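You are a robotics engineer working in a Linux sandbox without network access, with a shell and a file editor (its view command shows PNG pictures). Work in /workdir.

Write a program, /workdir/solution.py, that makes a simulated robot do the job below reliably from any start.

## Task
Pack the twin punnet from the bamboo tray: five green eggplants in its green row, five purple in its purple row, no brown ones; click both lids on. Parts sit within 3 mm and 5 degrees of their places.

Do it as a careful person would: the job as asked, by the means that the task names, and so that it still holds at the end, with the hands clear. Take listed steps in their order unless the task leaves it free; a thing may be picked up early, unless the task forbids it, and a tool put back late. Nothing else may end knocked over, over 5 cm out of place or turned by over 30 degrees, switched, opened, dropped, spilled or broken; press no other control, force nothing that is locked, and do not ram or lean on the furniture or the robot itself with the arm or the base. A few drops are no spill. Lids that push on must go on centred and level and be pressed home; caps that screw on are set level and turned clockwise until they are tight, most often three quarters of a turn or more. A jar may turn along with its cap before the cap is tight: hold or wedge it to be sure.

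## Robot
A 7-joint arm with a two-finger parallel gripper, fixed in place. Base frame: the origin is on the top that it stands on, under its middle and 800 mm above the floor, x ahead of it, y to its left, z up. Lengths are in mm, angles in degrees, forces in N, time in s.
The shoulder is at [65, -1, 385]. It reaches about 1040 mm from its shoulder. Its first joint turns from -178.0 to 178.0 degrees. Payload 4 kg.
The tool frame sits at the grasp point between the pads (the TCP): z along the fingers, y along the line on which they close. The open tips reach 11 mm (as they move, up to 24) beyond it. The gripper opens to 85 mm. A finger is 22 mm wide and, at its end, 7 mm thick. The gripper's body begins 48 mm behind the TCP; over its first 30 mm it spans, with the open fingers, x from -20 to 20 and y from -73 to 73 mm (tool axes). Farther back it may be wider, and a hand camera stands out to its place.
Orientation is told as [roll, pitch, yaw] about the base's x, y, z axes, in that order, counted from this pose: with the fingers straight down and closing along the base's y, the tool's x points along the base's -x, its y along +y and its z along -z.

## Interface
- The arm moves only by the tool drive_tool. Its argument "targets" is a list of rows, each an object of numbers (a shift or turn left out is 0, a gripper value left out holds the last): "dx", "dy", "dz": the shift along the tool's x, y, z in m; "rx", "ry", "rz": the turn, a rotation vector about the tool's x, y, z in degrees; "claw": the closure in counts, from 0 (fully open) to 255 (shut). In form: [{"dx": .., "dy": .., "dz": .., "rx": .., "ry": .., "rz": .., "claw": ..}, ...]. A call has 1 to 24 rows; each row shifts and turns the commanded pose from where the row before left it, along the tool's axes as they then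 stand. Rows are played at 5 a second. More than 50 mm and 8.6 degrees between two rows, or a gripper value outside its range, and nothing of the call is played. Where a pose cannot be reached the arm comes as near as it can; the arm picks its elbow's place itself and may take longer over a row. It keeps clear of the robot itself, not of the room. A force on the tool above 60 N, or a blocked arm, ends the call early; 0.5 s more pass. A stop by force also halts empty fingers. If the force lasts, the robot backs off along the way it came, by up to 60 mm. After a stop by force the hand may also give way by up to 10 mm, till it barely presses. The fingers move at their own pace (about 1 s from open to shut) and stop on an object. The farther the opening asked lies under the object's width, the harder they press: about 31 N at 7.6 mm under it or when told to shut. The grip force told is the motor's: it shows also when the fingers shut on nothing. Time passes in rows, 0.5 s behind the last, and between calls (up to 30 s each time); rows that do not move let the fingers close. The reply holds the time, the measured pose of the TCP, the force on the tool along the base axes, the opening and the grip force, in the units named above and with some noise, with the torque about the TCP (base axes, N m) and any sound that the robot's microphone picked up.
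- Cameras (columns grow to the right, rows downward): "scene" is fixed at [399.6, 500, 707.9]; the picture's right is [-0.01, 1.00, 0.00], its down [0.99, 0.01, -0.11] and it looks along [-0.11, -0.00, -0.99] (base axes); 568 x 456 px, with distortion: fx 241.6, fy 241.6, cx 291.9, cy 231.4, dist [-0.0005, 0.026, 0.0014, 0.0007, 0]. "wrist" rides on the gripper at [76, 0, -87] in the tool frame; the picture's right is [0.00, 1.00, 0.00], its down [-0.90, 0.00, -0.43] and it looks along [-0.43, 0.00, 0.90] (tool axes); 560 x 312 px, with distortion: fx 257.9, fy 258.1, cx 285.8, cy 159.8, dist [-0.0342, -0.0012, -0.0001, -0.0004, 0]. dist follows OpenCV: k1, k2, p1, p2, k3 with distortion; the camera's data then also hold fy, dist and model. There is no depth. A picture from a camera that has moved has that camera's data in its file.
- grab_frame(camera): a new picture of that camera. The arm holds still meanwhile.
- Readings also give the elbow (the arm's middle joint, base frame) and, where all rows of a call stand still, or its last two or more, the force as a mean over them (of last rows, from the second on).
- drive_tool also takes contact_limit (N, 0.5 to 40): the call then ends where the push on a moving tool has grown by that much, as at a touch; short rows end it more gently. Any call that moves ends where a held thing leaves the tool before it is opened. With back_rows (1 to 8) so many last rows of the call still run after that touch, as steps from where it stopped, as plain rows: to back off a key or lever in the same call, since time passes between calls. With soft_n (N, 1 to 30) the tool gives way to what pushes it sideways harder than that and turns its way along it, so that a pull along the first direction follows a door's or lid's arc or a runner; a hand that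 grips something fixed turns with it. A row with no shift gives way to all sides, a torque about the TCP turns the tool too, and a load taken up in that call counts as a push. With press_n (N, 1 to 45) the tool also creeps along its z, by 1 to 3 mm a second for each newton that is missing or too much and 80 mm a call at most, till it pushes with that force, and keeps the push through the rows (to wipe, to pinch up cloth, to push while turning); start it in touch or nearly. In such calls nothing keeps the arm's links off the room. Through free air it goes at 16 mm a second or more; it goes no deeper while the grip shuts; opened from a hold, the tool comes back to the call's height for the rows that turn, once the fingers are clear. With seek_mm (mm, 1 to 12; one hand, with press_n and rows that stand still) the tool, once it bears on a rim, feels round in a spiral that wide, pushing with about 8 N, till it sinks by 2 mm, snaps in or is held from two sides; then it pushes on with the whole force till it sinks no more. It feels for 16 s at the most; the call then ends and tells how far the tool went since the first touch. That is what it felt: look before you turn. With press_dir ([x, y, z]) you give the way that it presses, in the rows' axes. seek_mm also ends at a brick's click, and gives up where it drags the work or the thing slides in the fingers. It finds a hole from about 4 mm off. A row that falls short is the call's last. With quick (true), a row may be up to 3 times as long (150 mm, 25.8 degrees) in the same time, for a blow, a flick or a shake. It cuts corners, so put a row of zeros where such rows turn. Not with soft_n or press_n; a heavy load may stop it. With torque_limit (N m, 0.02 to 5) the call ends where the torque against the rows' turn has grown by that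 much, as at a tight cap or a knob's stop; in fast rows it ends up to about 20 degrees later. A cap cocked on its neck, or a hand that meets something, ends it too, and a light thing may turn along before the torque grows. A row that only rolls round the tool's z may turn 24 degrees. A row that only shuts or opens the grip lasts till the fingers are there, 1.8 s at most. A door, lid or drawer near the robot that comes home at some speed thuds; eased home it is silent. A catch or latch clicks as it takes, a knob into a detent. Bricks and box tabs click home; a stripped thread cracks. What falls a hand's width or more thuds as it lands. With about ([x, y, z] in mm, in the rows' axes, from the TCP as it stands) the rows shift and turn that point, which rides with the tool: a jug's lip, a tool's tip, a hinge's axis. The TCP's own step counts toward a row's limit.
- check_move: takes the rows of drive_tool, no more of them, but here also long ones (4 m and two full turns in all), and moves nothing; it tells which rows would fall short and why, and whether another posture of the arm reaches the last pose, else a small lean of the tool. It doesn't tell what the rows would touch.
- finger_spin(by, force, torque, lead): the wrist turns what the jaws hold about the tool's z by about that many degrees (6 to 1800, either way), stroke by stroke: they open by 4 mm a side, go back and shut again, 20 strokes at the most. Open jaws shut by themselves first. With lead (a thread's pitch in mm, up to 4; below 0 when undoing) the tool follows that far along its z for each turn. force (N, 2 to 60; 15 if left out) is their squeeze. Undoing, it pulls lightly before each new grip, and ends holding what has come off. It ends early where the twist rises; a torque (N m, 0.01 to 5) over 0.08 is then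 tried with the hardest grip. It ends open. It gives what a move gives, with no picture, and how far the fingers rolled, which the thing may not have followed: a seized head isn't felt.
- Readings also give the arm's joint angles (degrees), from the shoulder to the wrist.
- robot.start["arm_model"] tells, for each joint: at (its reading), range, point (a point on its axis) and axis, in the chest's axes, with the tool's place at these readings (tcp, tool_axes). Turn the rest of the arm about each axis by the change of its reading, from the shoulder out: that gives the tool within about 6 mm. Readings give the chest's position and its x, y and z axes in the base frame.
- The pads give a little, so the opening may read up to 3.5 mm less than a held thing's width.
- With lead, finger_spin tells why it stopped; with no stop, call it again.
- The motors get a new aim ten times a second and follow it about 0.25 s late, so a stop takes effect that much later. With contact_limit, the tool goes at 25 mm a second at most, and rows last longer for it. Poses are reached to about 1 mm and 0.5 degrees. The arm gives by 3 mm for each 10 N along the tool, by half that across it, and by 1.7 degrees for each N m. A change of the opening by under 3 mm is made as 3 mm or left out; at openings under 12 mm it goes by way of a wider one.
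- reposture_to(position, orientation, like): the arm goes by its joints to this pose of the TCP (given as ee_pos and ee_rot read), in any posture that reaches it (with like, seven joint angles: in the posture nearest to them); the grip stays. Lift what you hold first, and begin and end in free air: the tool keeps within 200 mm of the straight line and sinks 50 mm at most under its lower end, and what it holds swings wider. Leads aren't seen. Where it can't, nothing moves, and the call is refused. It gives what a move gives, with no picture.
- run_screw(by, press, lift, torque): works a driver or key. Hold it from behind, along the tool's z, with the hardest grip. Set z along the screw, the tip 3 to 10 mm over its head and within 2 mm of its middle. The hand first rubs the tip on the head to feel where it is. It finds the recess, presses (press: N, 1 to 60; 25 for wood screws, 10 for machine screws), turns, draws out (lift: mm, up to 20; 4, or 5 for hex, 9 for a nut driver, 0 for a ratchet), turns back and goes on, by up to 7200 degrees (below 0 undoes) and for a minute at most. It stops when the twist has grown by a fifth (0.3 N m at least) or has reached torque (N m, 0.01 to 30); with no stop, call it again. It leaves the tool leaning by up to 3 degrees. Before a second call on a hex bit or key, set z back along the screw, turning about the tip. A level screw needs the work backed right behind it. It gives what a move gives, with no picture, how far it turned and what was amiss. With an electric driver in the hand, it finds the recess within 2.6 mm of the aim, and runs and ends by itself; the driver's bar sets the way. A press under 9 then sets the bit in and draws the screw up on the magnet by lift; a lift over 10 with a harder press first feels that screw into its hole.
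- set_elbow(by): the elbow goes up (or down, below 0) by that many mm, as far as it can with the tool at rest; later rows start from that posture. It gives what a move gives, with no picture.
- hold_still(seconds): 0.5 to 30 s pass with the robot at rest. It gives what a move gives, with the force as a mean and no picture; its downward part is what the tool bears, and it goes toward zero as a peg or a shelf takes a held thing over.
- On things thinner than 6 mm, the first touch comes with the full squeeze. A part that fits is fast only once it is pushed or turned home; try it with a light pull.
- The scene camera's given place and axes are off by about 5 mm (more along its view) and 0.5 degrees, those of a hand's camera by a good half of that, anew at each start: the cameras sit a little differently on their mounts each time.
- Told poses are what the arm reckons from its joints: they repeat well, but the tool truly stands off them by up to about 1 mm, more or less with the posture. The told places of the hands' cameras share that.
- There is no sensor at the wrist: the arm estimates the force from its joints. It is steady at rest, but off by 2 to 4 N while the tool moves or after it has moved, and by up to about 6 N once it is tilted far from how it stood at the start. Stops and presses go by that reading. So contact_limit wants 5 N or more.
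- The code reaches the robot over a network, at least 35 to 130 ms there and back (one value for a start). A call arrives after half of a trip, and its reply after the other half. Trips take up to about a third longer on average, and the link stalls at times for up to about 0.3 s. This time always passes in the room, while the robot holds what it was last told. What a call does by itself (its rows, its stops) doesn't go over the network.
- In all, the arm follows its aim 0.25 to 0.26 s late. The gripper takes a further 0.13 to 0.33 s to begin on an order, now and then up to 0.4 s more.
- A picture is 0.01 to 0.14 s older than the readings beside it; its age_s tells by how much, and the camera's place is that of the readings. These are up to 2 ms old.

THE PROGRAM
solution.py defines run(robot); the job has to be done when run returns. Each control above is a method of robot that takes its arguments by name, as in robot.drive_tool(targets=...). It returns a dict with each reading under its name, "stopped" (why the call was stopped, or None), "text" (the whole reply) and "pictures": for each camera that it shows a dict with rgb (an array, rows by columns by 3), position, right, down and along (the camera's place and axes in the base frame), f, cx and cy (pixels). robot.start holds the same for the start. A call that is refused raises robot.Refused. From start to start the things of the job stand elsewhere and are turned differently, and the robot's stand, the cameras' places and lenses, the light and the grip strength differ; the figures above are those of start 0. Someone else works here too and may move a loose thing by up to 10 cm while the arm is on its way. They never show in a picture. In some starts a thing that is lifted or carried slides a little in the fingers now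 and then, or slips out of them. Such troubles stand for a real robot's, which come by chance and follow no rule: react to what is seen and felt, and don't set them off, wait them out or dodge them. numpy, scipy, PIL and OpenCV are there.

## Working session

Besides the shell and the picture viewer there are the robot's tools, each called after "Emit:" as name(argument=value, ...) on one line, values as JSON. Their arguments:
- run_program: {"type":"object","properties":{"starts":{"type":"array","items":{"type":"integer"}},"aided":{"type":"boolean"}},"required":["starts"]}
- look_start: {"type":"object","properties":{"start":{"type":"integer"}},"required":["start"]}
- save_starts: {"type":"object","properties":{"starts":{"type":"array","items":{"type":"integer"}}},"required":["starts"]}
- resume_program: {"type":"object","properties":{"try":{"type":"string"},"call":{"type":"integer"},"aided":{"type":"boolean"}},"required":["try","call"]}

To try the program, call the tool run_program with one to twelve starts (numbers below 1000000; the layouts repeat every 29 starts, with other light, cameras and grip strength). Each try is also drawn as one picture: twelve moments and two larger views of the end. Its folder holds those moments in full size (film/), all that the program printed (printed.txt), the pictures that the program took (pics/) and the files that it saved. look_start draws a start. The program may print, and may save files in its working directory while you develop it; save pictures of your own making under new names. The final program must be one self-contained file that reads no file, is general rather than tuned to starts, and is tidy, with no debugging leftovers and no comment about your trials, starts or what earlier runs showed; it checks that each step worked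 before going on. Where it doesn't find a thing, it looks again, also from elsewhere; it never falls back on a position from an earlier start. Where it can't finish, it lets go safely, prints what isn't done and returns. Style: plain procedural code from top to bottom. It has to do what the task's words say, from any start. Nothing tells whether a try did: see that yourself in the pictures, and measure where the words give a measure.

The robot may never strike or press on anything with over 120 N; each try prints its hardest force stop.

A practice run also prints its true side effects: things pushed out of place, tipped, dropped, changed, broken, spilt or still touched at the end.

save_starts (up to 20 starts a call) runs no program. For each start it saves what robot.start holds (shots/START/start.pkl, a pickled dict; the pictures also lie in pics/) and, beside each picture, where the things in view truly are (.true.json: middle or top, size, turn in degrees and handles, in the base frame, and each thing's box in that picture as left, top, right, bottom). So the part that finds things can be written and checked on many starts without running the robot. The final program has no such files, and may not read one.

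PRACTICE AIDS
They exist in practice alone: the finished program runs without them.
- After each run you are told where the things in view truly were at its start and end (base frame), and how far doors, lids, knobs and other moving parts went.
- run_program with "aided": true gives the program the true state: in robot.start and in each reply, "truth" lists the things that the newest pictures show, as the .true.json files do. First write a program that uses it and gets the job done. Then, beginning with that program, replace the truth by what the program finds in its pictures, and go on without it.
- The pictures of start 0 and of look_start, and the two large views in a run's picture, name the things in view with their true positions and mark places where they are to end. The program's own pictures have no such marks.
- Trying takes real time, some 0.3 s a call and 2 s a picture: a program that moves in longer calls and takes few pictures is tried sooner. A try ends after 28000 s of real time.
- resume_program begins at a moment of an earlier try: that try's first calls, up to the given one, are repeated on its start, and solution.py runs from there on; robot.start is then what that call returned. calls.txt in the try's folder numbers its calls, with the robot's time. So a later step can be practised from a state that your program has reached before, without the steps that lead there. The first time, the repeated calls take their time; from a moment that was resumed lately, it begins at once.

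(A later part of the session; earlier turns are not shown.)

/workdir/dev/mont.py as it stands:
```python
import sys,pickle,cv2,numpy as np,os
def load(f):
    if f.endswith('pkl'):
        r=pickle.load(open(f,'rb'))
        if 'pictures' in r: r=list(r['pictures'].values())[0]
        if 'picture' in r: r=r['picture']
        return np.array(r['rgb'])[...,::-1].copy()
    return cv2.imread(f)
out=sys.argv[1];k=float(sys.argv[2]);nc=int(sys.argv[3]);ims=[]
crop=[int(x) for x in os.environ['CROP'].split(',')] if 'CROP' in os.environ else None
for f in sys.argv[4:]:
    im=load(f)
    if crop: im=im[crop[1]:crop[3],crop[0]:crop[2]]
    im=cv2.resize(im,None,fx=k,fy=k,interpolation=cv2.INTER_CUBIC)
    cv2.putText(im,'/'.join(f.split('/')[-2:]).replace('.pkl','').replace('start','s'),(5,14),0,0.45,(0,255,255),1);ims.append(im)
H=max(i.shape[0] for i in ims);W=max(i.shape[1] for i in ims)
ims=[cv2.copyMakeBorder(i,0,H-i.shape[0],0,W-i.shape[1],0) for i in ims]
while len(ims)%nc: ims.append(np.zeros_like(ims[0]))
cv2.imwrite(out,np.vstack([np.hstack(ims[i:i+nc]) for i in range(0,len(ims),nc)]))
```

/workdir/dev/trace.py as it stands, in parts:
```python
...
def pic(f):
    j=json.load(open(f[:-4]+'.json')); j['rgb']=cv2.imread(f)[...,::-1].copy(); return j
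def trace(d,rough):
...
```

View /workdir/dev/a.png

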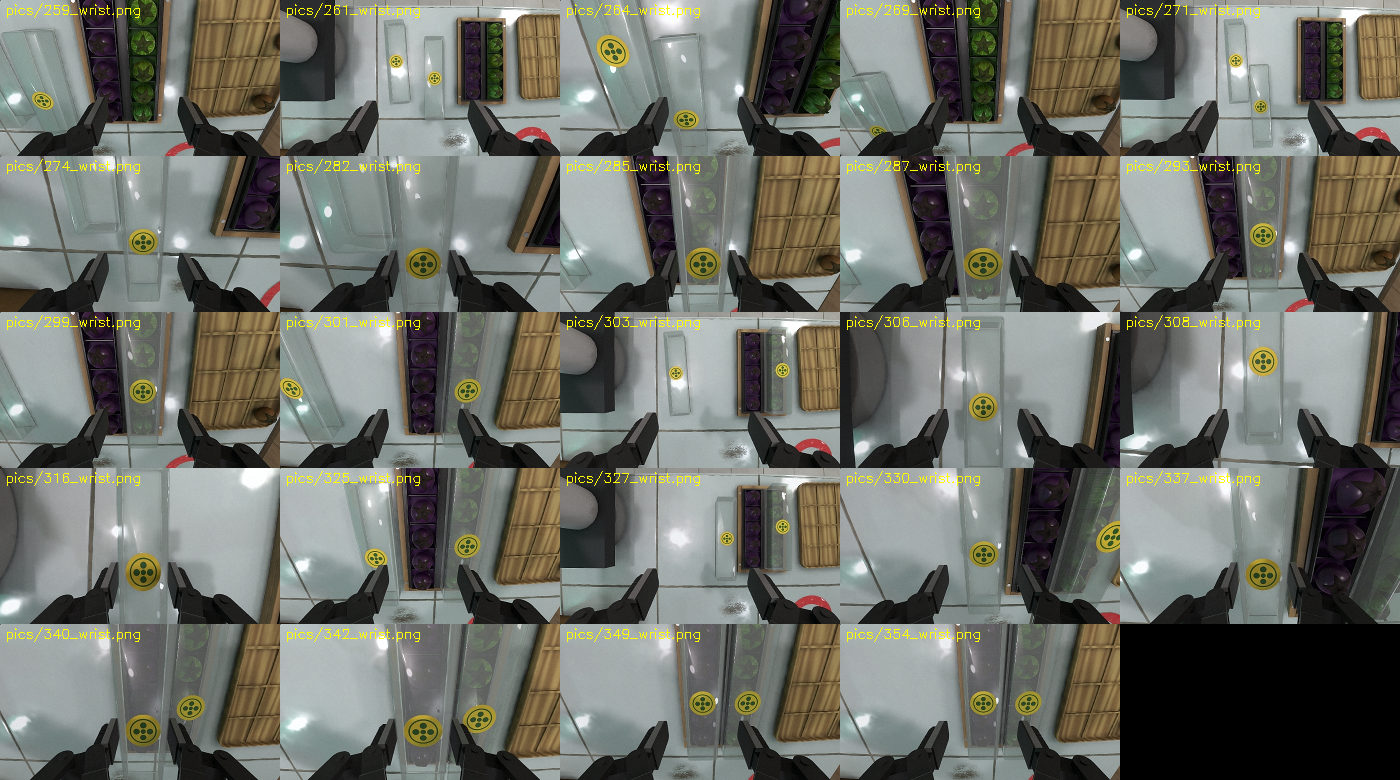

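Emit:
run_program(starts=[196,197,198,201,202,203,204,205,206,207,208,209])

```text
start 196: the program ran to its end; ended at 368 s after 283 calls; force stops 0; side effects: none; picture: runs/038_start196/film.png
truly, at the start (base frame, mm): trimmed eggplant middle [515.0, 616.0, 24.0], turned 12.0 degrees; trimmed eggplant middle [476.0, 577.0, 24.0], turned 151.0 degrees; trimmed eggplant middle [437.0, 536.0, 24.0], turned -23.0 degrees; trimmed eggplant middle [518.0, 536.0, 24.0], turned 46.0 degrees; trimmed eggplant middle [478.0, 495.0, 24.0], turned 38.0 degrees; trimmed eggplant middle [604.0, 533.0, 24.0], turned -103.0 degrees; trimmed eggplant middle [561.0, 494.0, 24.0], turned -50.0 degrees; trimmed eggplant middle [519.0, 449.0, 24.0], turned 124.0 degrees; trimmed eggplant middle [600.0, 453.0, 24.0], turned -164.0 degrees; trimmed eggplant middle [560.0, 412.0, 24.0], turned -137.0 degrees; punnet lid middle [277.0, 346.0, 21.0], turned -136.0 degrees; punnet lid middle [243.0, 196.0, 21.0], turned -116.0 degrees; twin punnet middle [379.0, 403.0, 18.0], turned -135.0 degrees
truly, at the end (base frame, mm): 
truly, parts that move: scale needle turns from -60 (shut) to 410 (open) degrees: -0 at the start, -0 to -0 on the way, -0 at the end
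Stopped: no lid was found
Not done: the purple row's lid is not clicked on.

start 197: the program ran to its end; ended at 438 s after 333 calls; force stops 0; side effects: none; picture: runs/038_start197/film.png
truly, at the start (base frame, mm): trimmed eggplant middle [778.0, 104.0, 24.0], turned -35.0 degrees; trimmed eggplant middle [722.0, 106.0, 24.0], turned 105.0 degrees; trimmed eggplant middle [665.0, 106.0, 24.0], turned -70.0 degrees; trimmed eggplant middle [722.0, 47.0, 24.0], turned -1.0 degrees; trimmed eggplant middle [664.0, 48.0, 24.0], turned -9.0 degrees; trimmed eggplant middle [778.0, -18.0, 24.0], turned -150.0 degrees; trimmed eggplant middle [721.0, -13.0, 24.0], turned -97.0 degrees; trimmed eggplant middle [659.0, -13.0, 24.0], turned 77.0 degrees; trimmed eggplant middle [717.0, -69.0, 24.0], turned 150.0 degrees; trimmed eggplant middle [660.0, -68.0, 24.0], turned 176.0 degrees; punnet lid middle [376.0, 41.0, 21.0], turned 176.0 degrees; punnet lid middle [247.0, 58.0, 21.0], turned -178.0 degrees
truly, at the end (base frame, mm): trimmed eggplant middle [536.0, 151.0, 31.0], turned 46.0 degrees; trimmed eggplant middle [473.0, 66.0, 31.0], turned 104.0 degrees; trimmed eggplant middle [535.0, 25.0, 31.0], turned -70.0 degrees; trimmed eggplant middle [473.0, 109.0, 31.0], turned -1.0 degrees; trimmed eggplant middle [535.0, -18.0, 31.0], turned -9.0 degrees; trimmed eggplant middle [473.0, 152.0, 31.0], turned -59.0 degrees; trimmed eggplant middle [535.0, 110.0, 31.0], turned -98.0 degrees; trimmed eggplant middle [473.0, -18.0, 31.0], turned 77.0 degrees; trimmed eggplant middle [536.0, 67.0, 31.0], turned 150.0 degrees; trimmed eggplant middle [471.0, 25.0, 31.0], turned 176.0 degrees; punnet lid middle [535.0, 67.0, 39.0],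 turned -180.0 degrees; punnet lid middle [473.0, 67.0, 39.0], turned -180.0 degrees; twin punnet middle [504.0, 67.0, 18.0], turned -180.0 degrees; bamboo tray middle [719.0, 16.0, 8.0], turned 179.0 degrees; spoiled eggplant middle [780.0, 44.0, 24.0], turned 98.0 degrees; spoiled eggplant middle [775.0, -73.0, 24.0], turned 127.0 degrees

start 198: the program ran to its end; ended at 456 s after 359 calls; force stops 0; side effects: none; picture: runs/038_start198/film.png
truly, at the start (base frame, mm): trimmed eggplant middle [488.0, 565.0, 24.0], turned 17.0 degrees; trimmed eggplant middle [453.0, 523.0, 24.0], turned 157.0 degrees; trimmed eggplant middle [418.0, 478.0, 24.0], turned -17.0 degrees; trimmed eggplant middle [500.0, 487.0, 24.0], turned 52.0 degrees; trimmed eggplant middle [463.0, 442.0, 24.0], turned 44.0 degrees; trimmed eggplant middle [585.0, 492.0, 24.0], turned -98.0 degrees; trimmed eggplant middle [546.0, 449.0, 24.0], turned -44.0 degrees; trimmed eggplant middle [509.0, 400.0, 24.0], turned 129.0 degrees; trimmed eggplant middle [589.0, 412.0, 24.0], turned -158.0 degrees; trimmed eggplant middle [553.0, 368.0, 24.0], turned -132.0 degrees; punnet lid middle [294.0, 231.0, 21.0], turned -132.0 degrees; punnet lid middle [217.0, 172.0, 21.0], turned -131.0 degrees; twin punnet middle [379.0, 332.0, 18.0], turned -135.0 degrees
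truly, at the end (base frame, mm): trimmed eggplant middle [341.0, 414.0, 31.0], turned 18.0 degrees; trimmed eggplant middle [359.0, 312.0, 31.0], turned 157.0 degrees; trimmed eggplant middle [461.0, 295.0, 31.0], turned -18.0 degrees; trimmed eggplant middle [326.0, 342.0, 31.0], turned 53.0 degrees; trimmed eggplant middle [432.0, 326.0, 31.0], turned 44.0 degrees; trimmed eggplant middle [297.0, 370.0, 31.0], turned -5.0 degrees; trimmed eggplant middle [402.0, 355.0, 31.0], turned -45.0 degrees; trimmed eggplant middle [418.0, 252.0, 31.0], turned 129.0 degrees; trimmed eggplant middle [371.0, 386.0, 31.0], turned -158.0 degrees; trimmed eggplant middle [388.0, 282.0, 31.0], turned -131.0 degrees; punnet lid middle [401.0, 355.0, 39.0], turned -135.0 degrees; punnet lid middle [357.0, 311.0, 39.0], turned -135.0 degrees; twin punnet middle [379.0, 333.0, 18.0], turned -135.0 degrees; bamboo tray middle [522.0, 466.0, 8.0], turned -129.0 degrees; spoiled eggplant middle [537.0, 531.0, 24.0], turned 150.0 degrees; spoiled eggplant middle [627.0, 456.0, 24.0], turned 179.0 degrees

start 201: the program ran to its end; ended at 492 s after 374 calls; force stops 0; side effects: none; picture: runs/038_start201/film.png
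truly, at the start (base frame, mm): trimmed eggplant middle [516.0, 534.0, 24.0], turned 11.0 degrees; trimmed eggplant middle [476.0, 495.0, 24.0], turned 151.0 degrees; trimmed eggplant middle [437.0, 454.0, 24.0], turned -24.0 degrees; trimmed eggplant middle [519.0, 454.0, 24.0], turned 45.0 degrees; trimmed eggplant middle [477.0, 414.0, 24.0], turned 37.0 degrees; trimmed eggplant middle [604.0, 450.0, 24.0], turned -104.0 degrees; trimmed eggplant middle [561.0, 412.0, 24.0], turned -51.0 degrees; trimmed eggplant middle [518.0, 367.0, 24.0], turned 123.0 degrees; trimmed eggplant middle [599.0, 370.0, 24.0], turned -164.0 degrees; trimmed eggplant middle [559.0, 330.0, 24.0], turned -138.0 degrees; punnet lid middle [322.0, 204.0, 21.0], turned -135.0 degrees; punnet lid middle [215.0, 142.0, 21.0], turned -157.0 degrees; twin punnet middle [379.0, 332.0, 18.0], turned -135.0 degrees; bamboo tray middle [539.0, 431.0, 8.0], turned -135.0 degrees; spoiled eggplant middle [641.0, 409.0, 24.0], turned 173.0 degrees; spoiled eggplant middle [561.0, 494.0, 24.0], turned 144.0 degrees
truly, at the end (base frame, mm): trimmed eggplant middle [341.0, 415.0, 31.0], turned 60.0 degrees; trimmed eggplant middle [358.0, 312.0, 31.0], turned 150.0 degrees; trimmed eggplant middle [431.0, 325.0, 31.0], turned -24.0 degrees; trimmed eggplant middle [326.0, 342.0, 31.0], turned 45.0 degrees; trimmed eggplant middle [462.0, 296.0, 31.0], turned 37.0 degrees; trimmed eggplant middle [297.0, 372.0, 31.0], turned -105.0 degrees; trimmed eggplant middle [371.0, 387.0, 31.0], turned -51.0 degrees; trimmed eggplant middle [418.0, 251.0, 31.0], turned 123.0 degrees; trimmed eggplant middle [401.0, 356.0, 31.0], turned -164.0 degrees; trimmed eggplant middle [386.0, 282.0, 31.0], turned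 -138.0 degrees; punnet lid middle [401.0, 355.0, 39.0], turned -135.0 degrees; punnet lid middle [357.0, 311.0, 39.0], turned -135.0 degrees; twin punnet middle [379.0, 333.0, 18.0], turned -135.0 degrees; bamboo tray middle [539.0, 431.0, 8.0], turned -135.0 degrees; spoiled eggplant middle [561.0, 494.0, 24.0], turned 144.0 degrees; spoiled eggplant middle [641.0, 409.0, 24.0], turned 173.0 degrees
truly, parts that move: top left drawer unit drawer slides from 0 (shut) to 393 (open) mm: 0 at the start, 0 to 0 on the way, 0 at the end; top right drawer unit drawer slides from 0 (shut) to 393 (open) mm: 0 at the start, 0 to 0 on the way, 0 at the end

start 202: the program ran to its end; ended at 468 s after 335 calls; force stops 0; side effects: none; picture: runs/038_start202/film.png
truly, at the start (base frame, mm): trimmed eggplant middle [509.0, 555.0, 24.0], turned 18.0 degrees; trimmed eggplant middle [474.0, 512.0, 24.0], turned 158.0 degrees; trimmed eggplant middle [440.0, 467.0, 24.0], turned -17.0 degrees; trimmed eggplant middle [521.0, 477.0, 24.0], turned 52.0 degrees; trimmed eggplant middle [485.0, 431.0, 24.0], turned 44.0 degrees; trimmed eggplant middle [607.0, 483.0, 24.0], turned -97.0 degrees; trimmed eggplant middle [568.0, 439.0, 24.0], turned -44.0 degrees; trimmed eggplant middle [531.0, 390.0, 24.0], turned 130.0 degrees; trimmed eggplant middle [611.0, 403.0, 24.0], turned -157.0 degrees; trimmed eggplant middle [576.0, 358.0, 24.0], turned -131.0 degrees; punnet lid middle [316.0, 226.0, 21.0], turned -136.0 degrees; punnet lid middle [229.0, 172.0, 21.0], turned -141.0 degrees; twin punnet middle [379.0, 332.0, 18.0], turned -135.0 degrees; bamboo tray middle [544.0, 456.0, 8.0], turned -128.0 degrees; spoiled eggplant middle [558.0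, 521.0, 24.0], turned 151.0 degrees; spoiled eggplant middle [649.0, 447.0, 24.0], turned 180.0 degrees
truly, at the end (base frame, mm): trimmed eggplant middle [342.0, 414.0, 31.0], turned 18.0 degrees; trimmed eggplant middle [358.0, 312.0, 31.0], turned 157.0 degrees; trimmed eggplant middle [462.0, 294.0, 31.0], turned -18.0 degrees; trimmed eggplant middle [328.0, 341.0, 31.0], turned 53.0 degrees; trimmed eggplant middle [433.0, 325.0, 31.0], turned 44.0 degrees; trimmed eggplant middle [298.0, 369.0, 31.0], turned -3.0 degrees; trimmed eggplant middle [402.0, 354.0, 31.0], turned -44.0 degrees; trimmed eggplant middle [419.0, 251.0, 31.0], turned 129.0 degrees; trimmed eggplant middle [372.0, 384.0, 31.0], turned -157.0 degrees; trimmed eggplant middle [387.0, 282.0, 31.0], turned -131.0 degrees; punnet lid middle [401.0, 355.0, 39.0], turned -135.0 degrees; punnet lid middle [358.0, 311.0, 39.0], turned -135.0 degrees; twin punnet middle [379.0, 333.0, 18.0], turned -135.0 degrees; bamboo tray middle [544.0, 456.0, 8.0], turned -128.0 degrees; spoiled eggplant middle [559.0, 521.0, 24.0], turned 151.0 degrees; spoiled eggplant middle [649.0, 447.0, 24.0], turned 180.0 degrees

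start 203: the program ran to its end; ended at 432 s after 325 calls; force stops 0; side effects: none; picture: runs/038_start203/film.png
truly, at the start (base frame, mm): trimmed eggplant middle [481.0, 580.0, 24.0], turned 18.0 degrees; trimmed eggplant middle [446.0, 537.0, 24.0], turned 158.0 degrees; trimmed eggplant middle [412.0, 492.0, 24.0], turned -17.0 degrees; trimmed eggplant middle [493.0, 502.0, 24.0], turned 52.0 degrees; trimmed eggplant middle [457.0, 456.0, 24.0], turned 44.0 degrees; trimmed eggplant middle [578.0, 508.0, 24.0], turned -97.0 degrees; trimmed eggplant middle [540.0, 464.0, 24.0], turned -44.0 degrees; trimmed eggplant middle [503.0, 415.0, 24.0], turned 130.0 degrees; trimmed eggplant middle [583.0, 428.0, 24.0], turned -157.0 degrees; trimmed eggplant middle [548.0, 383.0, 24.0], turned -131.0 degrees; punnet lid middle [322.0, 226.0, 21.0], turned -135.0 degrees; punnet lid middle [240.0, 172.0, 21.0], turned -130.0 degrees; twin punnet middle [379.0, 332.0, 18.0], turned -135.0 degrees; bamboo tray middle [516.0, 481.0, 8.0], turned -128.0 degrees; spoiled eggplant middle [620.0, 472.0, 24.0], turned 180.0 degrees; spoiled eggplant middle [530.0, 546.0, 24.0], turned 151.0 degrees
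truly, at the end (base frame, mm): trimmed eggplant middle [341.0, 417.0, 31.0], turned 17.0 degrees; trimmed eggplant middle [357.0, 311.0, 31.0], turned 158.0 degrees; trimmed eggplant middle [461.0, 294.0, 31.0], turned -17.0 degrees; trimmed eggplant middle [327.0, 341.0, 31.0], turned 55.0 degrees; trimmed eggplant middle [430.0, 325.0, 31.0], turned 44.0 degrees; trimmed eggplant middle [296.0, 370.0, 31.0], turned -6.0 degrees; trimmed eggplant middle [399.0, 355.0, 31.0], turned -43.0 degrees; trimmed eggplant middle [417.0, 251.0, 31.0], turned 130.0 degrees; trimmed eggplant middle [371.0, 385.0, 31.0], turned -157.0 degrees; trimmed eggplant middle [386.0, 279.0, 31.0], turned -131.0 degrees; punnet lid middle [401.0, 355.0, 39.0], turned -135.0 degrees; punnet lid middle [357.0, 311.0, 39.0], turned -135.0 degrees; twin punnet middle [379.0, 333.0, 18.0], turned -135.0 degrees; bamboo tray middle [516.0, 481.0, 8.0], turned -128.0 degrees; spoiled eggplant middle [530.0, 546.0, 24.0], turned 151.0 degrees; spoiled eggplant middle [620.0, 472.0, 24.0], turned 180.0 degrees

start 204: the program ran to its end; ended at 399 s after 304 calls; force stops 0; side effects: none; picture: runs/038_start204/film.png
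truly, at the start (base frame, mm): trimmed eggplant middle [534.0, 532.0, 24.0], turned 11.0 degrees; trimmed eggplant middle [495.0, 494.0, 24.0], turned 151.0 degrees; trimmed eggplant middle [456.0, 452.0, 24.0], turned -23.0 degrees; trimmed eggplant middle [537.0, 453.0, 24.0], turned 46.0 degrees; trimmed eggplant middle [496.0, 412.0, 24.0], turned 38.0 degrees; trimmed eggplant middle [623.0, 449.0, 24.0], turned -103.0 degrees; trimmed eggplant middle [580.0, 410.0, 24.0], turned -50.0 degrees; trimmed eggplant middle [537.0, 366.0, 24.0], turned 123.0 degrees; trimmed eggplant middle [618.0, 369.0, 24.0], turned -164.0 degrees; trimmed eggplant middle [578.0, 329.0, 24.0], turned -138.0 degrees; punnet lid middle [307.0, 227.0, 21.0], turned -141.0 degrees; punnet lid middle [202.0, 187.0, 21.0], turned -125.0 degrees; twin punnet middle [379.0, 332.0, 18.0], turned -135.0 degrees
truly, at the end (base frame, mm): trimmed eggplant middle [340.0, 414.0, 31.0], turned 12.0 degrees; trimmed eggplant middle [356.0, 311.0, 31.0], turned 151.0 degrees; trimmed eggplant middle [461.0, 294.0, 31.0], turned -24.0 degrees; trimmed eggplant middle [326.0, 340.0, 31.0], turned 46.0 degrees; trimmed eggplant middle [431.0, 325.0, 31.0], turned 38.0 degrees; trimmed eggplant middle [295.0, 370.0, 31.0], turned -7.0 degrees; trimmed eggplant middle [370.0, 384.0, 31.0], turned -50.0 degrees; trimmed eggplant middle [417.0, 251.0, 31.0], turned 123.0 degrees; trimmed eggplant middle [400.0, 355.0, 31.0], turned -163.0 degrees; trimmed eggplant middle [386.0, 280.0, 31.0], turned -137.0 degrees; punnet lid middle [400.0, 354.0, 39.0], turned -135.0 degrees; punnet lid middle [357.0, 310.0, 39.0], turned -135.0 degrees; twin punnet middle [379.0, 332.0, 18.0], turned -135.0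 degrees; bamboo tray middle [558.0, 430.0, 8.0], turned -135.0 degrees; spoiled eggplant middle [579.0, 493.0, 24.0], turned 144.0 degrees; spoiled eggplant middle [660.0, 409.0, 24.0], turned 173.0 degrees
truly, parts that move: scale needle turns from -60 (shut) to 410 (open) degrees: -0 at the start, -0 to -0 on the way, -0 at the end

start 205: the program ran to its end; ended at 468 s after 338 calls; force stops 0; side effects: none; picture: runs/038_start205/film.png
truly, at the start (base frame, mm): trimmed eggplant middle [767.0, 55.0, 24.0], turned -39.0 degrees; trimmed eggplant middle [712.0, 61.0, 24.0], turned 101.0 degrees; trimmed eggplant middle [655.0, 64.0, 24.0], turned -74.0 degrees; trimmed eggplant middle [708.0, 2.0, 24.0], turned -5.0 degrees; trimmed eggplant middle [650.0, 7.0, 24.0], turned -13.0 degrees; trimmed eggplant middle [760.0, -66.0, 24.0], turned -154.0 degrees; trimmed eggplant middle [703.0, -58.0, 24.0], turned -101.0 degrees; trimmed eggplant middle [641.0, -54.0, 24.0], turned 73.0 degrees; trimmed eggplant middle [695.0, -114.0, 24.0], turned 146.0 degrees; trimmed eggplant middle [639.0, -109.0, 24.0], turned 172.0 degrees; punnet lid middle [372.0, -58.0, 21.0], turned 180.0 degrees; punnet lid middle [273.0, -47.0, 21.0], turned 174.0 degrees; twin punnet middle [503.0, -33.0, 18.0], turned 180.0 degrees; bamboo tray middle [703.0, -29.0, 8.0], turned 175.0 degrees; spoiled eggplant middle [766.0, -5.0, 24.0], turned 94.0 degrees
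truly, at the end (base frame, mm): trimmed eggplant middle [535.0, 50.0, 31.0], turned -38.0 degrees; trimmed eggplant middle [472.0, 8.0, 31.0], turned 101.0 degrees; trimmed eggplant middle [534.0, -76.0, 31.0], turned -74.0 degrees; trimmed eggplant middle [473.0, -34.0, 31.0], turned -5.0 degrees; trimmed eggplant middle [535.0, -120.0, 31.0], turned -13.0 degrees; trimmed eggplant middle [472.0, 52.0, 31.0], turned -154.0 degrees; trimmed eggplant middle [534.0, 8.0, 31.0], turned -101.0 degrees; trimmed eggplant middle [472.0, -76.0, 31.0], turned 73.0 degrees; trimmed eggplant middle [535.0, -34.0, 31.0], turned 146.0 degrees; trimmed eggplant middle [472.0, -119.0, 31.0], turned 172.0 degrees; punnet lid middle [535.0, -33.0, 39.0], turned -180.0 degrees; punnet lid middle [473.0, -33.0, 39.0], turned 180.0 degrees; twin punnet middle [504.0, -33.0, 18.0], turned 180.0 degrees; bamboo tray middle [703.0, -29.0, 8.0], turned 175.0 degrees; spoiled eggplant middle [753.0, -121.0, 24.0], turned 123.0 degrees; spoiled eggplant middle [766.0, -5.0, 24.0], turned 94.0 degrees

start 206: the program ran to its end; ended at 412 s after 315 calls; force stops 0; side effects: none; picture: runs/038_start206/film.png
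truly, at the start (base frame, mm): trimmed eggplant middle [528.0, 597.0, 24.0], turned 19.0 degrees; trimmed eggplant middle [494.0, 554.0, 24.0], turned 159.0 degrees; trimmed eggplant middle [461.0, 508.0, 24.0], turned -15.0 degrees; trimmed eggplant middle [542.0, 519.0, 24.0], turned 54.0 degrees; trimmed eggplant middle [507.0, 473.0, 24.0], turned 46.0 degrees; trimmed eggplant middle [627.0, 528.0, 24.0], turned -96.0 degrees; trimmed eggplant middle [590.0, 483.0, 24.0], turned -42.0 degrees; trimmed eggplant middle [554.0, 433.0, 24.0], turned 131.0 degrees; trimmed eggplant middle [634.0, 448.0, 24.0], turned -156.0 degrees; trimmed eggplant middle [600.0, 402.0, 24.0], turned -130.0 degrees; punnet lid middle [380.0, 237.0, 21.0], turned -130.0 degrees; punnet lid middle [242.0, 231.0, 21.0], turned -137.0 degrees; twin punnet middle [414.0, 368.0, 18.0], turned -135.0 degrees; bamboo tray middle [565.0, 499.0, 8.0], turned -127.0 degrees; spoiled eggplant middle [578.0, 565.0, 24.0], turned 152.0 degrees; spoiled eggplant middle [670.0, 493.0, 24.0], turned -179.0 degrees
truly, at the end (base frame, mm): trimmed eggplant middle [377.0, 450.0, 31.0], turned 103.0 degrees; trimmed eggplant middle [394.0, 347.0, 31.0], turned 159.0 degrees; trimmed eggplant middle [498.0, 330.0, 31.0], turned -15.0 degrees; trimmed eggplant middle [364.0, 377.0, 31.0], turned 55.0 degrees; trimmed eggplant middle [467.0, 360.0, 31.0], turned 47.0 degrees; trimmed eggplant middle [333.0, 405.0, 31.0], turned -4.0 degrees; trimmed eggplant middle [438.0, 390.0, 31.0], turned 51.0 degrees; trimmed eggplant middle [453.0, 286.0, 31.0], turned 131.0 degrees; trimmed eggplant middle [407.0, 420.0, 31.0], turned -60.0 degrees; trimmed eggplant middle [423.0, 316.0, 31.0], turned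 -130.0 degrees; punnet lid middle [437.0, 390.0, 39.0], turned -135.0 degrees; punnet lid middle [393.0, 346.0, 39.0], turned -135.0 degrees; twin punnet middle [415.0, 368.0, 18.0], turned -135.0 degrees; bamboo tray middle [565.0, 499.0, 8.0], turned -127.0 degrees; spoiled eggplant middle [578.0, 565.0, 24.0], turned 152.0 degrees; spoiled eggplant middle [670.0, 493.0, 24.0], turned -179.0 degrees
truly, parts that move: scale needle turns from -60 (shut) to 410 (open) degrees: -0 at the start, -0 to -0 on the way, -0 at the end

start 207: the program ran to its end; ended at 409 s after 320 calls; force stops 0; side effects: none; picture: runs/038_start207/film.png
truly, at the start (base frame, mm): trimmed eggplant middle [505.0, 547.0, 24.0], turned 10.0 degrees; trimmed eggplant middle [464.0, 509.0, 24.0], turned 150.0 degrees; trimmed eggplant middle [424.0, 469.0, 24.0], turned -25.0 degrees; trimmed eggplant middle [506.0, 468.0, 24.0], turned 44.0 degrees; trimmed eggplant middle [464.0, 428.0, 24.0], turned 36.0 degrees; trimmed eggplant middle [591.0, 462.0, 24.0], turned -105.0 degrees; trimmed eggplant middle [547.0, 424.0, 24.0], turned -52.0 degrees; trimmed eggplant middle [504.0, 381.0, 24.0], turned 122.0 degrees; trimmed eggplant middle [584.0, 382.0, 24.0], turned -165.0 degrees; trimmed eggplant middle [544.0, 342.0, 24.0], turned -139.0 degrees; punnet lid middle [273.0, 255.0, 21.0], turned -131.0 degrees; punnet lid middle [219.0, 151.0, 21.0], turned -133.0 degrees; twin punnet middle [379.0, 332.0, 18.0], turned -135.0 degrees
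truly, at the end (base frame, mm): trimmed eggplant middle [341.0, 414.0, 31.0], turned 10.0 degrees; trimmed eggplant middle [357.0, 311.0, 31.0], turned 154.0 degrees; trimmed eggplant middle [432.0, 325.0, 31.0], turned -25.0 degrees; trimmed eggplant middle [328.0, 342.0, 31.0], turned 45.0 degrees; trimmed eggplant middle [462.0, 295.0, 31.0], turned 36.0 degrees; trimmed eggplant middle [298.0, 370.0, 31.0], turned -105.0 degrees; trimmed eggplant middle [372.0, 385.0, 31.0], turned -52.0 degrees; trimmed eggplant middle [418.0, 251.0, 31.0], turned 122.0 degrees; trimmed eggplant middle [402.0, 356.0, 31.0], turned -165.0 degrees; trimmed eggplant middle [387.0, 281.0, 31.0], turned -139.0 degrees; punnet lid middle [402.0, 355.0, 39.0], turned -135.0 degrees; punnet lid middle [358.0, 311.0, 39.0], turned -135.0 degrees; twin punnet middle [380.0, 333.0, 18.0], turned -135.0 degrees; bamboo tray middle [526.0, 444.0, 8.0], turned -136.0 degrees; spoiled eggplant middle [549.0, 506.0, 24.0], turned 143.0 degrees; spoiled eggplant middle [628.0, 420.0, 24.0], turned 172.0 degrees

start 208: the program ran to its end; ended at 450 s after 342 calls; force stops 0; side effects: none; picture: runs/038_start208/film.png
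truly, at the start (base frame, mm): trimmed eggplant middle [534.0, 536.0, 24.0], turned 5.0 degrees; trimmed eggplant middle [491.0, 502.0, 24.0], turned 145.0 degrees; trimmed eggplant middle [447.0, 466.0, 24.0], turned -30.0 degrees; trimmed eggplant middle [528.0, 457.0, 24.0], turned 39.0 degrees; trimmed eggplant middle [483.0, 421.0, 24.0], turned 31.0 degrees; trimmed eggplant middle [613.0, 443.0, 24.0], turned -110.0 degrees; trimmed eggplant middle [566.0, 410.0, 24.0], turned -57.0 degrees; trimmed eggplant middle [519.0, 370.0, 24.0], turned 117.0 degrees; trimmed eggplant middle [599.0, 364.0, 24.0], turned -170.0 degrees; trimmed eggplant middle [555.0, 329.0, 24.0], turned -144.0 degrees; punnet lid middle [291.0, 235.0, 21.0], turned -137.0 degrees; punnet lid middle [204.0, 180.0, 21.0], turned -131.0 degrees; twin punnet middle [379.0, 332.0, 18.0], turned -135.0 degrees; bamboo tray middle [546.0, 431.0, 8.0], turned -141.0 degrees; spoiled eggplant middle [575.0, 492.0, 24.0], turned 138.0 degrees; spoiled eggplant middle [646.0, 399.0, 24.0], turned 167.0 degrees
truly, at the end (base frame, mm): trimmed eggplant middle [342.0, 414.0, 31.0], turned 5.0 degrees; trimmed eggplant middle [329.0, 342.0, 31.0], turned 144.0 degrees; trimmed eggplant middle [432.0, 324.0, 31.0], turned -30.0 degrees; trimmed eggplant middle [358.0, 311.0, 31.0], turned 39.0 degrees; trimmed eggplant middle [462.0, 294.0, 31.0], turned 31.0 degrees; trimmed eggplant middle [297.0, 372.0, 31.0], turned -110.0 degrees; trimmed eggplant middle [373.0, 385.0, 31.0], turned -58.0 degrees; trimmed eggplant middle [388.0, 282.0, 31.0], turned 116.0 degrees; trimmed eggplant middle [401.0, 355.0, 31.0], turned -169.0 degrees; trimmed eggplant middle [418.0, 251.0, 31.0], turned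 -144.0 degrees; punnet lid middle [401.0, 355.0, 39.0], turned -135.0 degrees; punnet lid middle [357.0, 311.0, 39.0], turned -135.0 degrees; twin punnet middle [379.0, 333.0, 18.0], turned -135.0 degrees; bamboo tray middle [546.0, 431.0, 8.0], turned -141.0 degrees; spoiled eggplant middle [575.0, 492.0, 24.0], turned 138.0 degrees; spoiled eggplant middle [646.0, 399.0, 24.0], turned 167.0 degrees

start 209: the program ran to its end; ended at 382 s after 300 calls; force stops 0; side effects: none; picture: runs/038_start209/film.png
truly, at the start (base frame, mm): trimmed eggplant middle [503.0, 592.0, 24.0], turned 7.0 degrees; trimmed eggplant middle [461.0, 556.0, 24.0], turned 147.0 degrees; trimmed eggplant middle [418.0, 518.0, 24.0], turned -27.0 degrees; trimmed eggplant middle [500.0, 512.0, 24.0], turned 42.0 degrees; trimmed eggplant middle [456.0, 474.0, 24.0], turned 34.0 degrees; trimmed eggplant middle [585.0, 503.0, 24.0], turned -108.0 degrees; trimmed eggplant middle [540.0, 467.0, 24.0], turned -54.0 degrees; trimmed eggplant middle [494.0, 425.0, 24.0], turned 119.0 degrees; trimmed eggplant middle [575.0, 423.0, 24.0], turned -168.0 degrees; trimmed eggplant middle [533.0, 385.0, 24.0], turned -142.0 degrees; punnet lid middle [293.0, 235.0, 21.0], turned -134.0 degrees; punnet lid middle [245.0, 107.0, 21.0], turned -139.0 degrees; twin punnet middle [379.0, 332.0, 18.0], turned -135.0 degrees; bamboo tray middle [519.0, 488.0, 8.0], turned -139.0 degrees; spoiled eggplant middle [545.0, 549.0, 24.0], turned 140.0 degrees; spoiled eggplant middle [620.0, 459.0, 24.0], turned 169.0 degrees
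truly, at the end (base frame, mm): trimmed eggplant middle [342.0, 416.0, 31.0], turned 89.0 degrees; trimmed eggplant middle [327.0, 341.0, 31.0], turned 147.0 degrees; trimmed eggplant middle [432.0, 324.0, 31.0], turned -27.0 degrees; trimmed eggplant middle [358.0, 311.0, 31.0], turned 42.0 degrees; trimmed eggplant middle [462.0, 294.0, 31.0], turned 33.0 degrees; trimmed eggplant middle [297.0, 370.0, 31.0], turned -17.0 degrees; trimmed eggplant middle [372.0, 385.0, 31.0], turned -55.0 degrees; trimmed eggplant middle [389.0, 281.0, 31.0], turned 119.0 degrees; trimmed eggplant middle [402.0, 356.0, 31.0], turned -167.0 degrees; trimmed eggplant middle [416.0, 252.0, 31.0], turned -142.0 degrees; punnet lid middle [401.0, 355.0, 39.0], turned -135.0 degrees; punnet lid middle [357.0, 311.0, 39.0], turned -135.0 degrees; twin punnet middle [379.0, 333.0, 18.0], turned -135.0 degrees; bamboo tray middle [519.0, 488.0, 8.0], turned -139.0 degrees; spoiled eggplant middle [620.0, 459.0, 24.0], turned 169.0 degrees; spoiled eggplant middle [545.0, 549.0, 24.0], turned 140.0 degrees
```

```bash
cd /workdir; F=$(ls runs/038_start196/pics/*_wrist.png | tail -20); python3 dev/mont.py dev/a.png 0.6 4 $F; tail -60 runs/038_start196/calls.txt | tr '\n' ';'
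```

```text
224 290.2 s drive_tool;225 291.6 s drive_tool;226 291.6 s grab_frame;227 293.2 s drive_tool;228 295.6 s drive_tool;229 297.7 s drive_tool;230 299.1 s drive_tool;231 299.9 s drive_tool;232 300.7 s drive_tool;233 300.7 s grab_frame;234 302.4 s drive_tool;235 304.2 s drive_tool;236 304.2 s grab_frame;237 305.5 s drive_tool;238 305.5 s grab_frame;239 308.2 s drive_tool;240 309.0 s drive_tool;241 310.5 s drive_tool;242 312.7 s drive_tool;243 314.1 s drive_tool;244 314.2 s grab_frame;245 315.8 s drive_tool;246 318.7 s drive_tool;247 320.2 s drive_tool;248 321.1 s drive_tool;249 322.6 s drive_tool;250 322.7 s grab_frame;251 324.1 s drive_tool;252 324.2 s grab_frame;253 326.2 s drive_tool;254 326.3 s grab_frame;255 328.8 s drive_tool;256 330.2 s drive_tool;257 330.3 s grab_frame;258 331.8 s drive_tool;259 334.2 s drive_tool;260 336.4 s drive_tool;261 337.8 s drive_tool;262 338.5 s drive_tool;263 339.3 s drive_tool;264 339.4 s grab_frame;265 341.2 s drive_tool;266 342.2 s drive_tool;267 344.6 s drive_tool;268 344.6 s grab_frame;269 345.9 s drive_tool;270 346.9 s drive_tool;271 347.9 s drive_tool;272 348.0 s grab_frame;273 350.0 s drive_tool;274 350.1 s grab_frame;275 353.8 s drive_tool;276 353.9 s grab_frame;277 357.3 s drive_tool;278 357.4 s grab_frame;279 364.3 s drive_tool;280 365.2 s drive_tool;281 365.3 s grab_frame;282 367.7 s drive_tool;283 367.8 s grab_frame;
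```

View /workdir/dev/a.png

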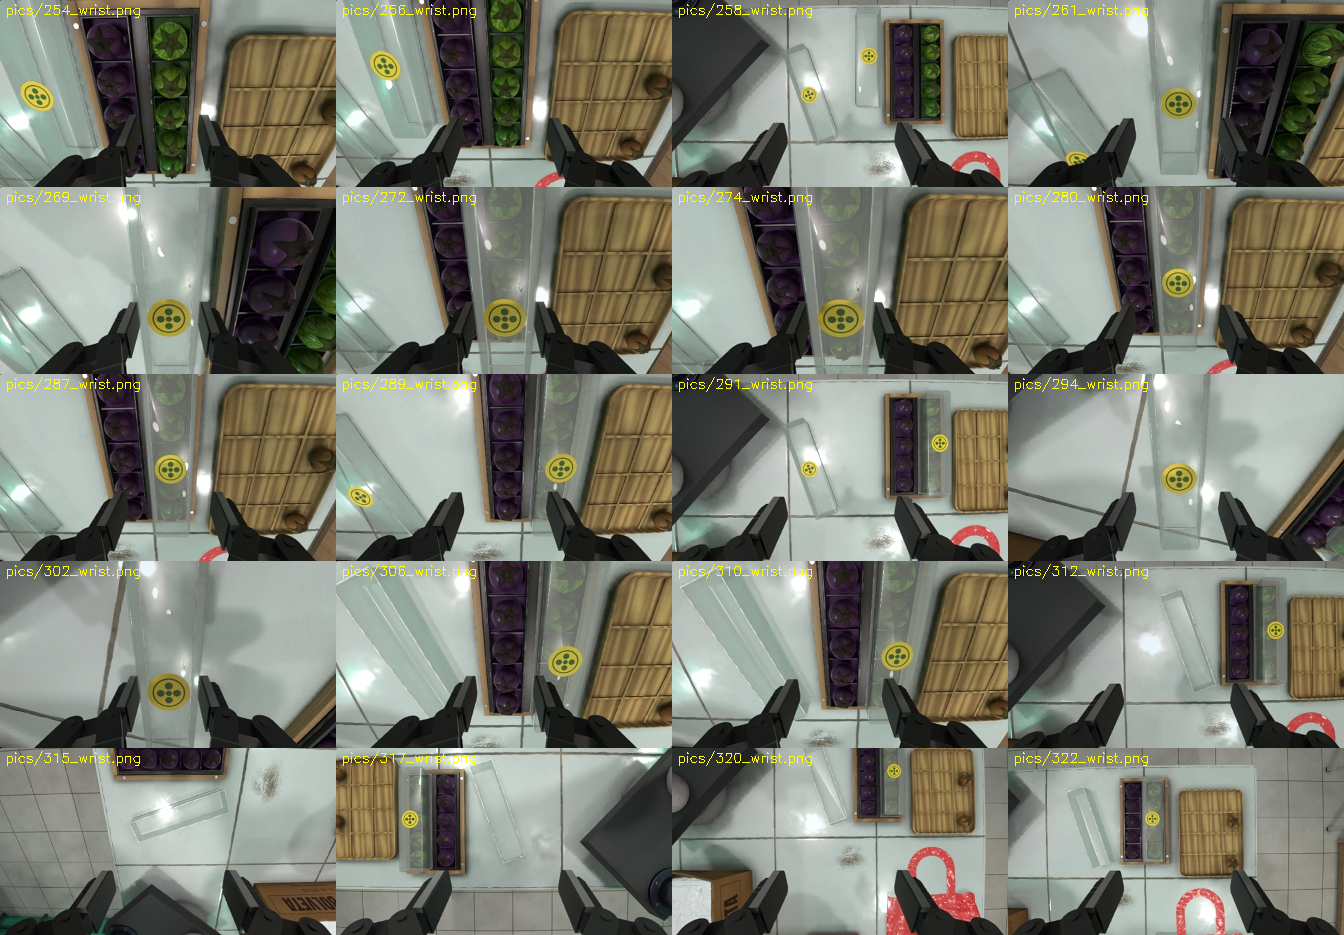

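```bash
cd /workdir; P=runs/038_start196/pics; python3 dev/mont.py dev/a.png 1.25 2 $P/310_wrist.png $P/312_wrist.png $P/315_wrist.png $P/317_wrist.png; cat dev/ev.py; ls dev
```

```text
import sys,re,glob,pickle;sys.path.insert(0,'/workdir/dev')
from p1 import *
np.set_printoptions(suppress=True,precision=1,linewidth=200)
def things(r):
    T=r['truth']; return T['things'] if isinstance(T,dict) else T
def load(d,n): return pickle.load(open(f'{d}/{n:03d}.pkl','rb'))
def view(r): return make_view(r['picture'],r['mount'],r['width']>82)
def egg_near(r,p): return min([t for t in things(r) if 'egg' in t['name']],key=lambda t:apart(t['centre'],p))
def events(d):
    L=open(d+'/log.txt').read().splitlines();n=None;tag=None;out=[]
    for l in L:
        m=re.match(r'  pic (\d+)',l)
        if m:
            n=int(m[1])
            if tag: out.append((tag,n,None));tag=None
        elif l.startswith('gripped'): tag='grip'
        elif l.startswith('held'): tag='held'
        elif l.startswith('egg '): out.append(('check',n,l))
    return out
if __name__=='__main__':
  A=[]
  for d in sorted(glob.glob(f'/workdir/runs/{sys.argv[1]}_start*')):
    o=d.split('/')[-1];g=None
    for tag,n,l in events(d):
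        r=load(d,n);p,R=r['ee']
        if tag=='grip': t=egg_near(r,p);g=(t['centre']-p)@R
        if tag=='held':
            t=egg_near(r,p);h=(t['centre']-p)@R
            if np.linalg.norm(h-g)>1.8 or t['tilt']>5: o+=f" [slide {n} {h-g} tilt {t['tilt']}]"
        if tag=='check':
            q=p+60*R[:,0];t=egg_near(r,q);P=r['punnet']
            rel=relative(P,t['centre']);cell=np.array([np.sign(rel[0])*31,np.round(rel[1]/42.5)*42.5])
            v=[float(x) for x in re.findall(r'-?[\d.]+',l)]
            e=np.array(v[1:3])-(rel[:2]-cell);A.append(np.r_[np.sign(rel[0]),v[0],e,rel[:2]-cell])
            if np.hypot(*v[1:3])>2.2 or np.linalg.norm(e)>2 or t['tilt']>4: o+=f" ({n}{'GP'[int(rel[0]<0)]} sh{v[0]} seen{np.array(v[1:3])} true{rel[:2]-cell} t{t['tilt']})"
    print(o)
  A=np.array(A);np.set_printoptions(precision=2)
  for c in (1,-1): print(c,A[A[:,0]==c,1:].mean(0),A[A[:,0]==c,1:].std(0),A[A[:,0]==c,1].min())
005_start11_cal.npy
005_start2_cal.npy
a.png
b.png
build.sh
cal.py
cal010.pkl
cal2.py
cur.py
ev.py
ev2.py
ev3.py
ev4.py
ev5.py
ev6.py
ex1.py
ex2.py
ex3.py
ex4.py
ex5.py
ex6.py
ex7.py
final_031.py
final_037.py
final_v1.py
geo.py
geo2.py
geo3.py
joints.py
l170.py
lib.py
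m031.py
m037.py
mont.py
occ.py
over.py
over0.png
over1.png
over2.png
p1.py
p1_031.py
p1_037.py
p1_v20.py
p1b.py
p2.py
p2_031.py
p2_037.py
p2_old.py
p2_v20.py
plans.py
plate.py
replay.py
seq.py
show170.py
sum.py
t1.py
t2.py
t20.py
t21.py
t22.py
t23.py
t24.py
t25.py
t26.pk
t26.py
t3.py
t4.py
t5.py
t6.py
t7.py
t8.py
t9.py
tail.py
tilted.pkl
tilted.py
trace.py
tshow.py
tstat.npy
tstat.py
vis.py
```

View /workdir/dev/a.png

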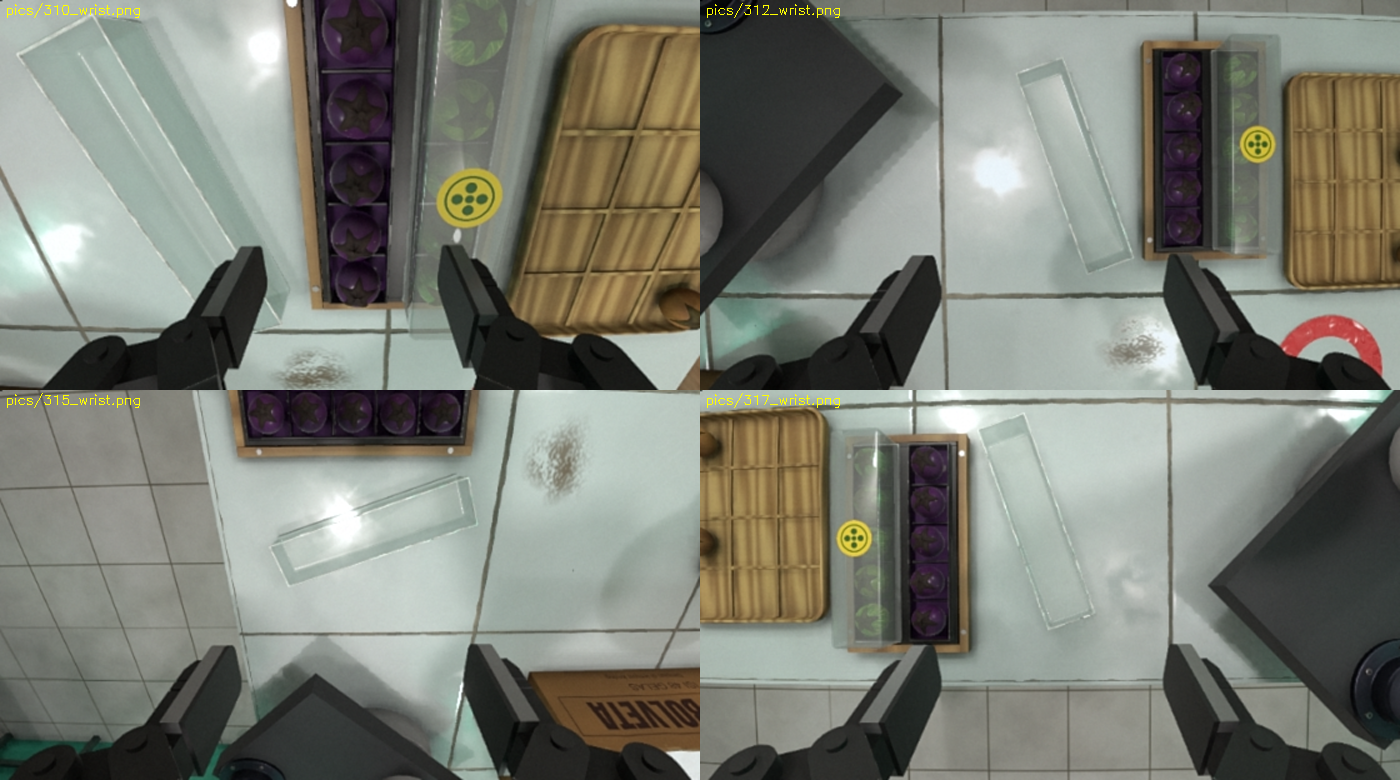

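```bash
cd /workdir; cat > solution.py <<'E'
def run(robot):
    r = robot.grab_frame(camera="wrist")
    T = r["truth"]; T = T["things"] if isinstance(T, dict) else T
    for t in T:
        if "lid" in t["name"] or "punnet" in t["name"]: print(t)
    print(r["ee_pos"], r["ee_rot"])
E
python3 - <<'E'
import sys; sys.path.insert(0,'/workdir/dev')
import importlib.util
s=importlib.util.spec_from_file_location('t','/workdir/dev/trace.py'); t=importlib.util.module_from_spec(s); s.loader.exec_module(t)
import glob
for f in sorted(glob.glob('/workdir/runs/038_start196/pics/*_wrist.png'))[-11:]: print(f[-13:], t.pic(f)['position'])
E
```

```text
289_wrist.png [303.4, 433.8, 220.2]
291_wrist.png [292.1, 246.8, 376.7]
294_wrist.png [172.8, 227.2, 182.1]
302_wrist.png [174.0, 227.6, 137.9]
306_wrist.png [303.5, 433.6, 205.6]
310_wrist.png [302.5, 433.8, 220.6]
312_wrist.png [292.1, 247.5, 376.8]
315_wrist.png [343.3, 367.1, 381.3]
317_wrist.png [222.7, 317.9, 376.8]
320_wrist.png [434.8, 203.0, 455.2]
322_wrist.png [491.6, 429.9, 455.8]
```

Emit:
resume_program(try="038_start196", call=273, aided=true)

```text
start 196: the program crashed; ended at 350 s after 1 calls; force stops 0; side effects: none; picture: runs/039_start196/film.png
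truly, at the start (base frame, mm): trimmed eggplant middle [515.0, 616.0, 24.0], turned 12.0 degrees; trimmed eggplant middle [476.0, 577.0, 24.0], turned 151.0 degrees; trimmed eggplant middle [437.0, 536.0, 24.0], turned -23.0 degrees; trimmed eggplant middle [518.0, 536.0, 24.0], turned 46.0 degrees; trimmed eggplant middle [478.0, 495.0, 24.0], turned 38.0 degrees; trimmed eggplant middle [604.0, 533.0, 24.0], turned -103.0 degrees; trimmed eggplant middle [561.0, 494.0, 24.0], turned -50.0 degrees; trimmed eggplant middle [519.0, 449.0, 24.0], turned 124.0 degrees; trimmed eggplant middle [600.0, 453.0, 24.0], turned -164.0 degrees; trimmed eggplant middle [560.0, 412.0, 24.0], turned -137.0 degrees; punnet lid middle [277.0, 346.0, 21.0], turned -136.0 degrees; punnet lid middle [243.0, 196.0, 21.0], turned -116.0 degrees; twin punnet middle [379.0, 403.0, 18.0], turned -135.0 degrees
truly, at the end (base frame, mm): 
truly, parts that move: scale needle turns from -60 (shut) to 410 (open) degrees: -0 at the start, -0 to -0 on the way, -0 at the end; top left drawer unit drawer slides from 0 (shut) to 393 (open) mm: 0 at the start, 0 to 0 on the way, 0 at the end; top right drawer unit drawer slides from 0 (shut) to 393 (open) mm: 0 at the start, 0 to 0 on the way, 0 at the end
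Traceback (most recent call last):
  File "solution.py", line 6, in run
    print(r["ee_pos"], r["ee_rot"])
          ~^^^^^^^^^^
KeyError: 'ee_pos'
```

```bash
cd /workdir; cat runs/039_start196/printed.txt | head; cat > solution.py <<'E'
def run(robot):
    print(robot.start["ee_pos"], robot.start["ee_rot"], robot.start.get("truth"))
    for cam in ("wrist", "scene"):
        r = robot.grab_frame(camera=cam)
        print(cam, r.keys(), r.get("truth"))
E
```

```text
Traceback (most recent call last):
  File "solution.py", line 6, in run
    print(r["ee_pos"], r["ee_rot"])
          ~^^^^^^^^^^
KeyError: 'ee_pos'
```

Emit:
resume_program(try="038_start196", call=273, aided=true)

```text
start 196: the program ran to its end; ended at 350 s after 2 calls; force stops 0; side effects: none; picture: runs/040_start196/film.png
truly, at the start (base frame, mm): trimmed eggplant middle [515.0, 616.0, 24.0], turned 12.0 degrees; trimmed eggplant middle [476.0, 577.0, 24.0], turned 151.0 degrees; trimmed eggplant middle [437.0, 536.0, 24.0], turned -23.0 degrees; trimmed eggplant middle [518.0, 536.0, 24.0], turned 46.0 degrees; trimmed eggplant middle [478.0, 495.0, 24.0], turned 38.0 degrees; trimmed eggplant middle [604.0, 533.0, 24.0], turned -103.0 degrees; trimmed eggplant middle [561.0, 494.0, 24.0], turned -50.0 degrees; trimmed eggplant middle [519.0, 449.0, 24.0], turned 124.0 degrees; trimmed eggplant middle [600.0, 453.0, 24.0], turned -164.0 degrees; trimmed eggplant middle [560.0, 412.0, 24.0], turned -137.0 degrees; punnet lid middle [277.0, 346.0, 21.0], turned -136.0 degrees; punnet lid middle [243.0, 196.0, 21.0], turned -116.0 degrees; twin punnet middle [379.0, 403.0, 18.0], turned -135.0 degrees
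truly, at the end (base frame, mm): 
[316.1, 224.8, 266.6] [0.2, 24.6, -45.2] []
wrist dict_keys(['stopped', 'text', 'taken', 'truth', 'pictures']) []
scene dict_keys(['stopped', 'text', 'taken', 'truth', 'pictures']) []
```

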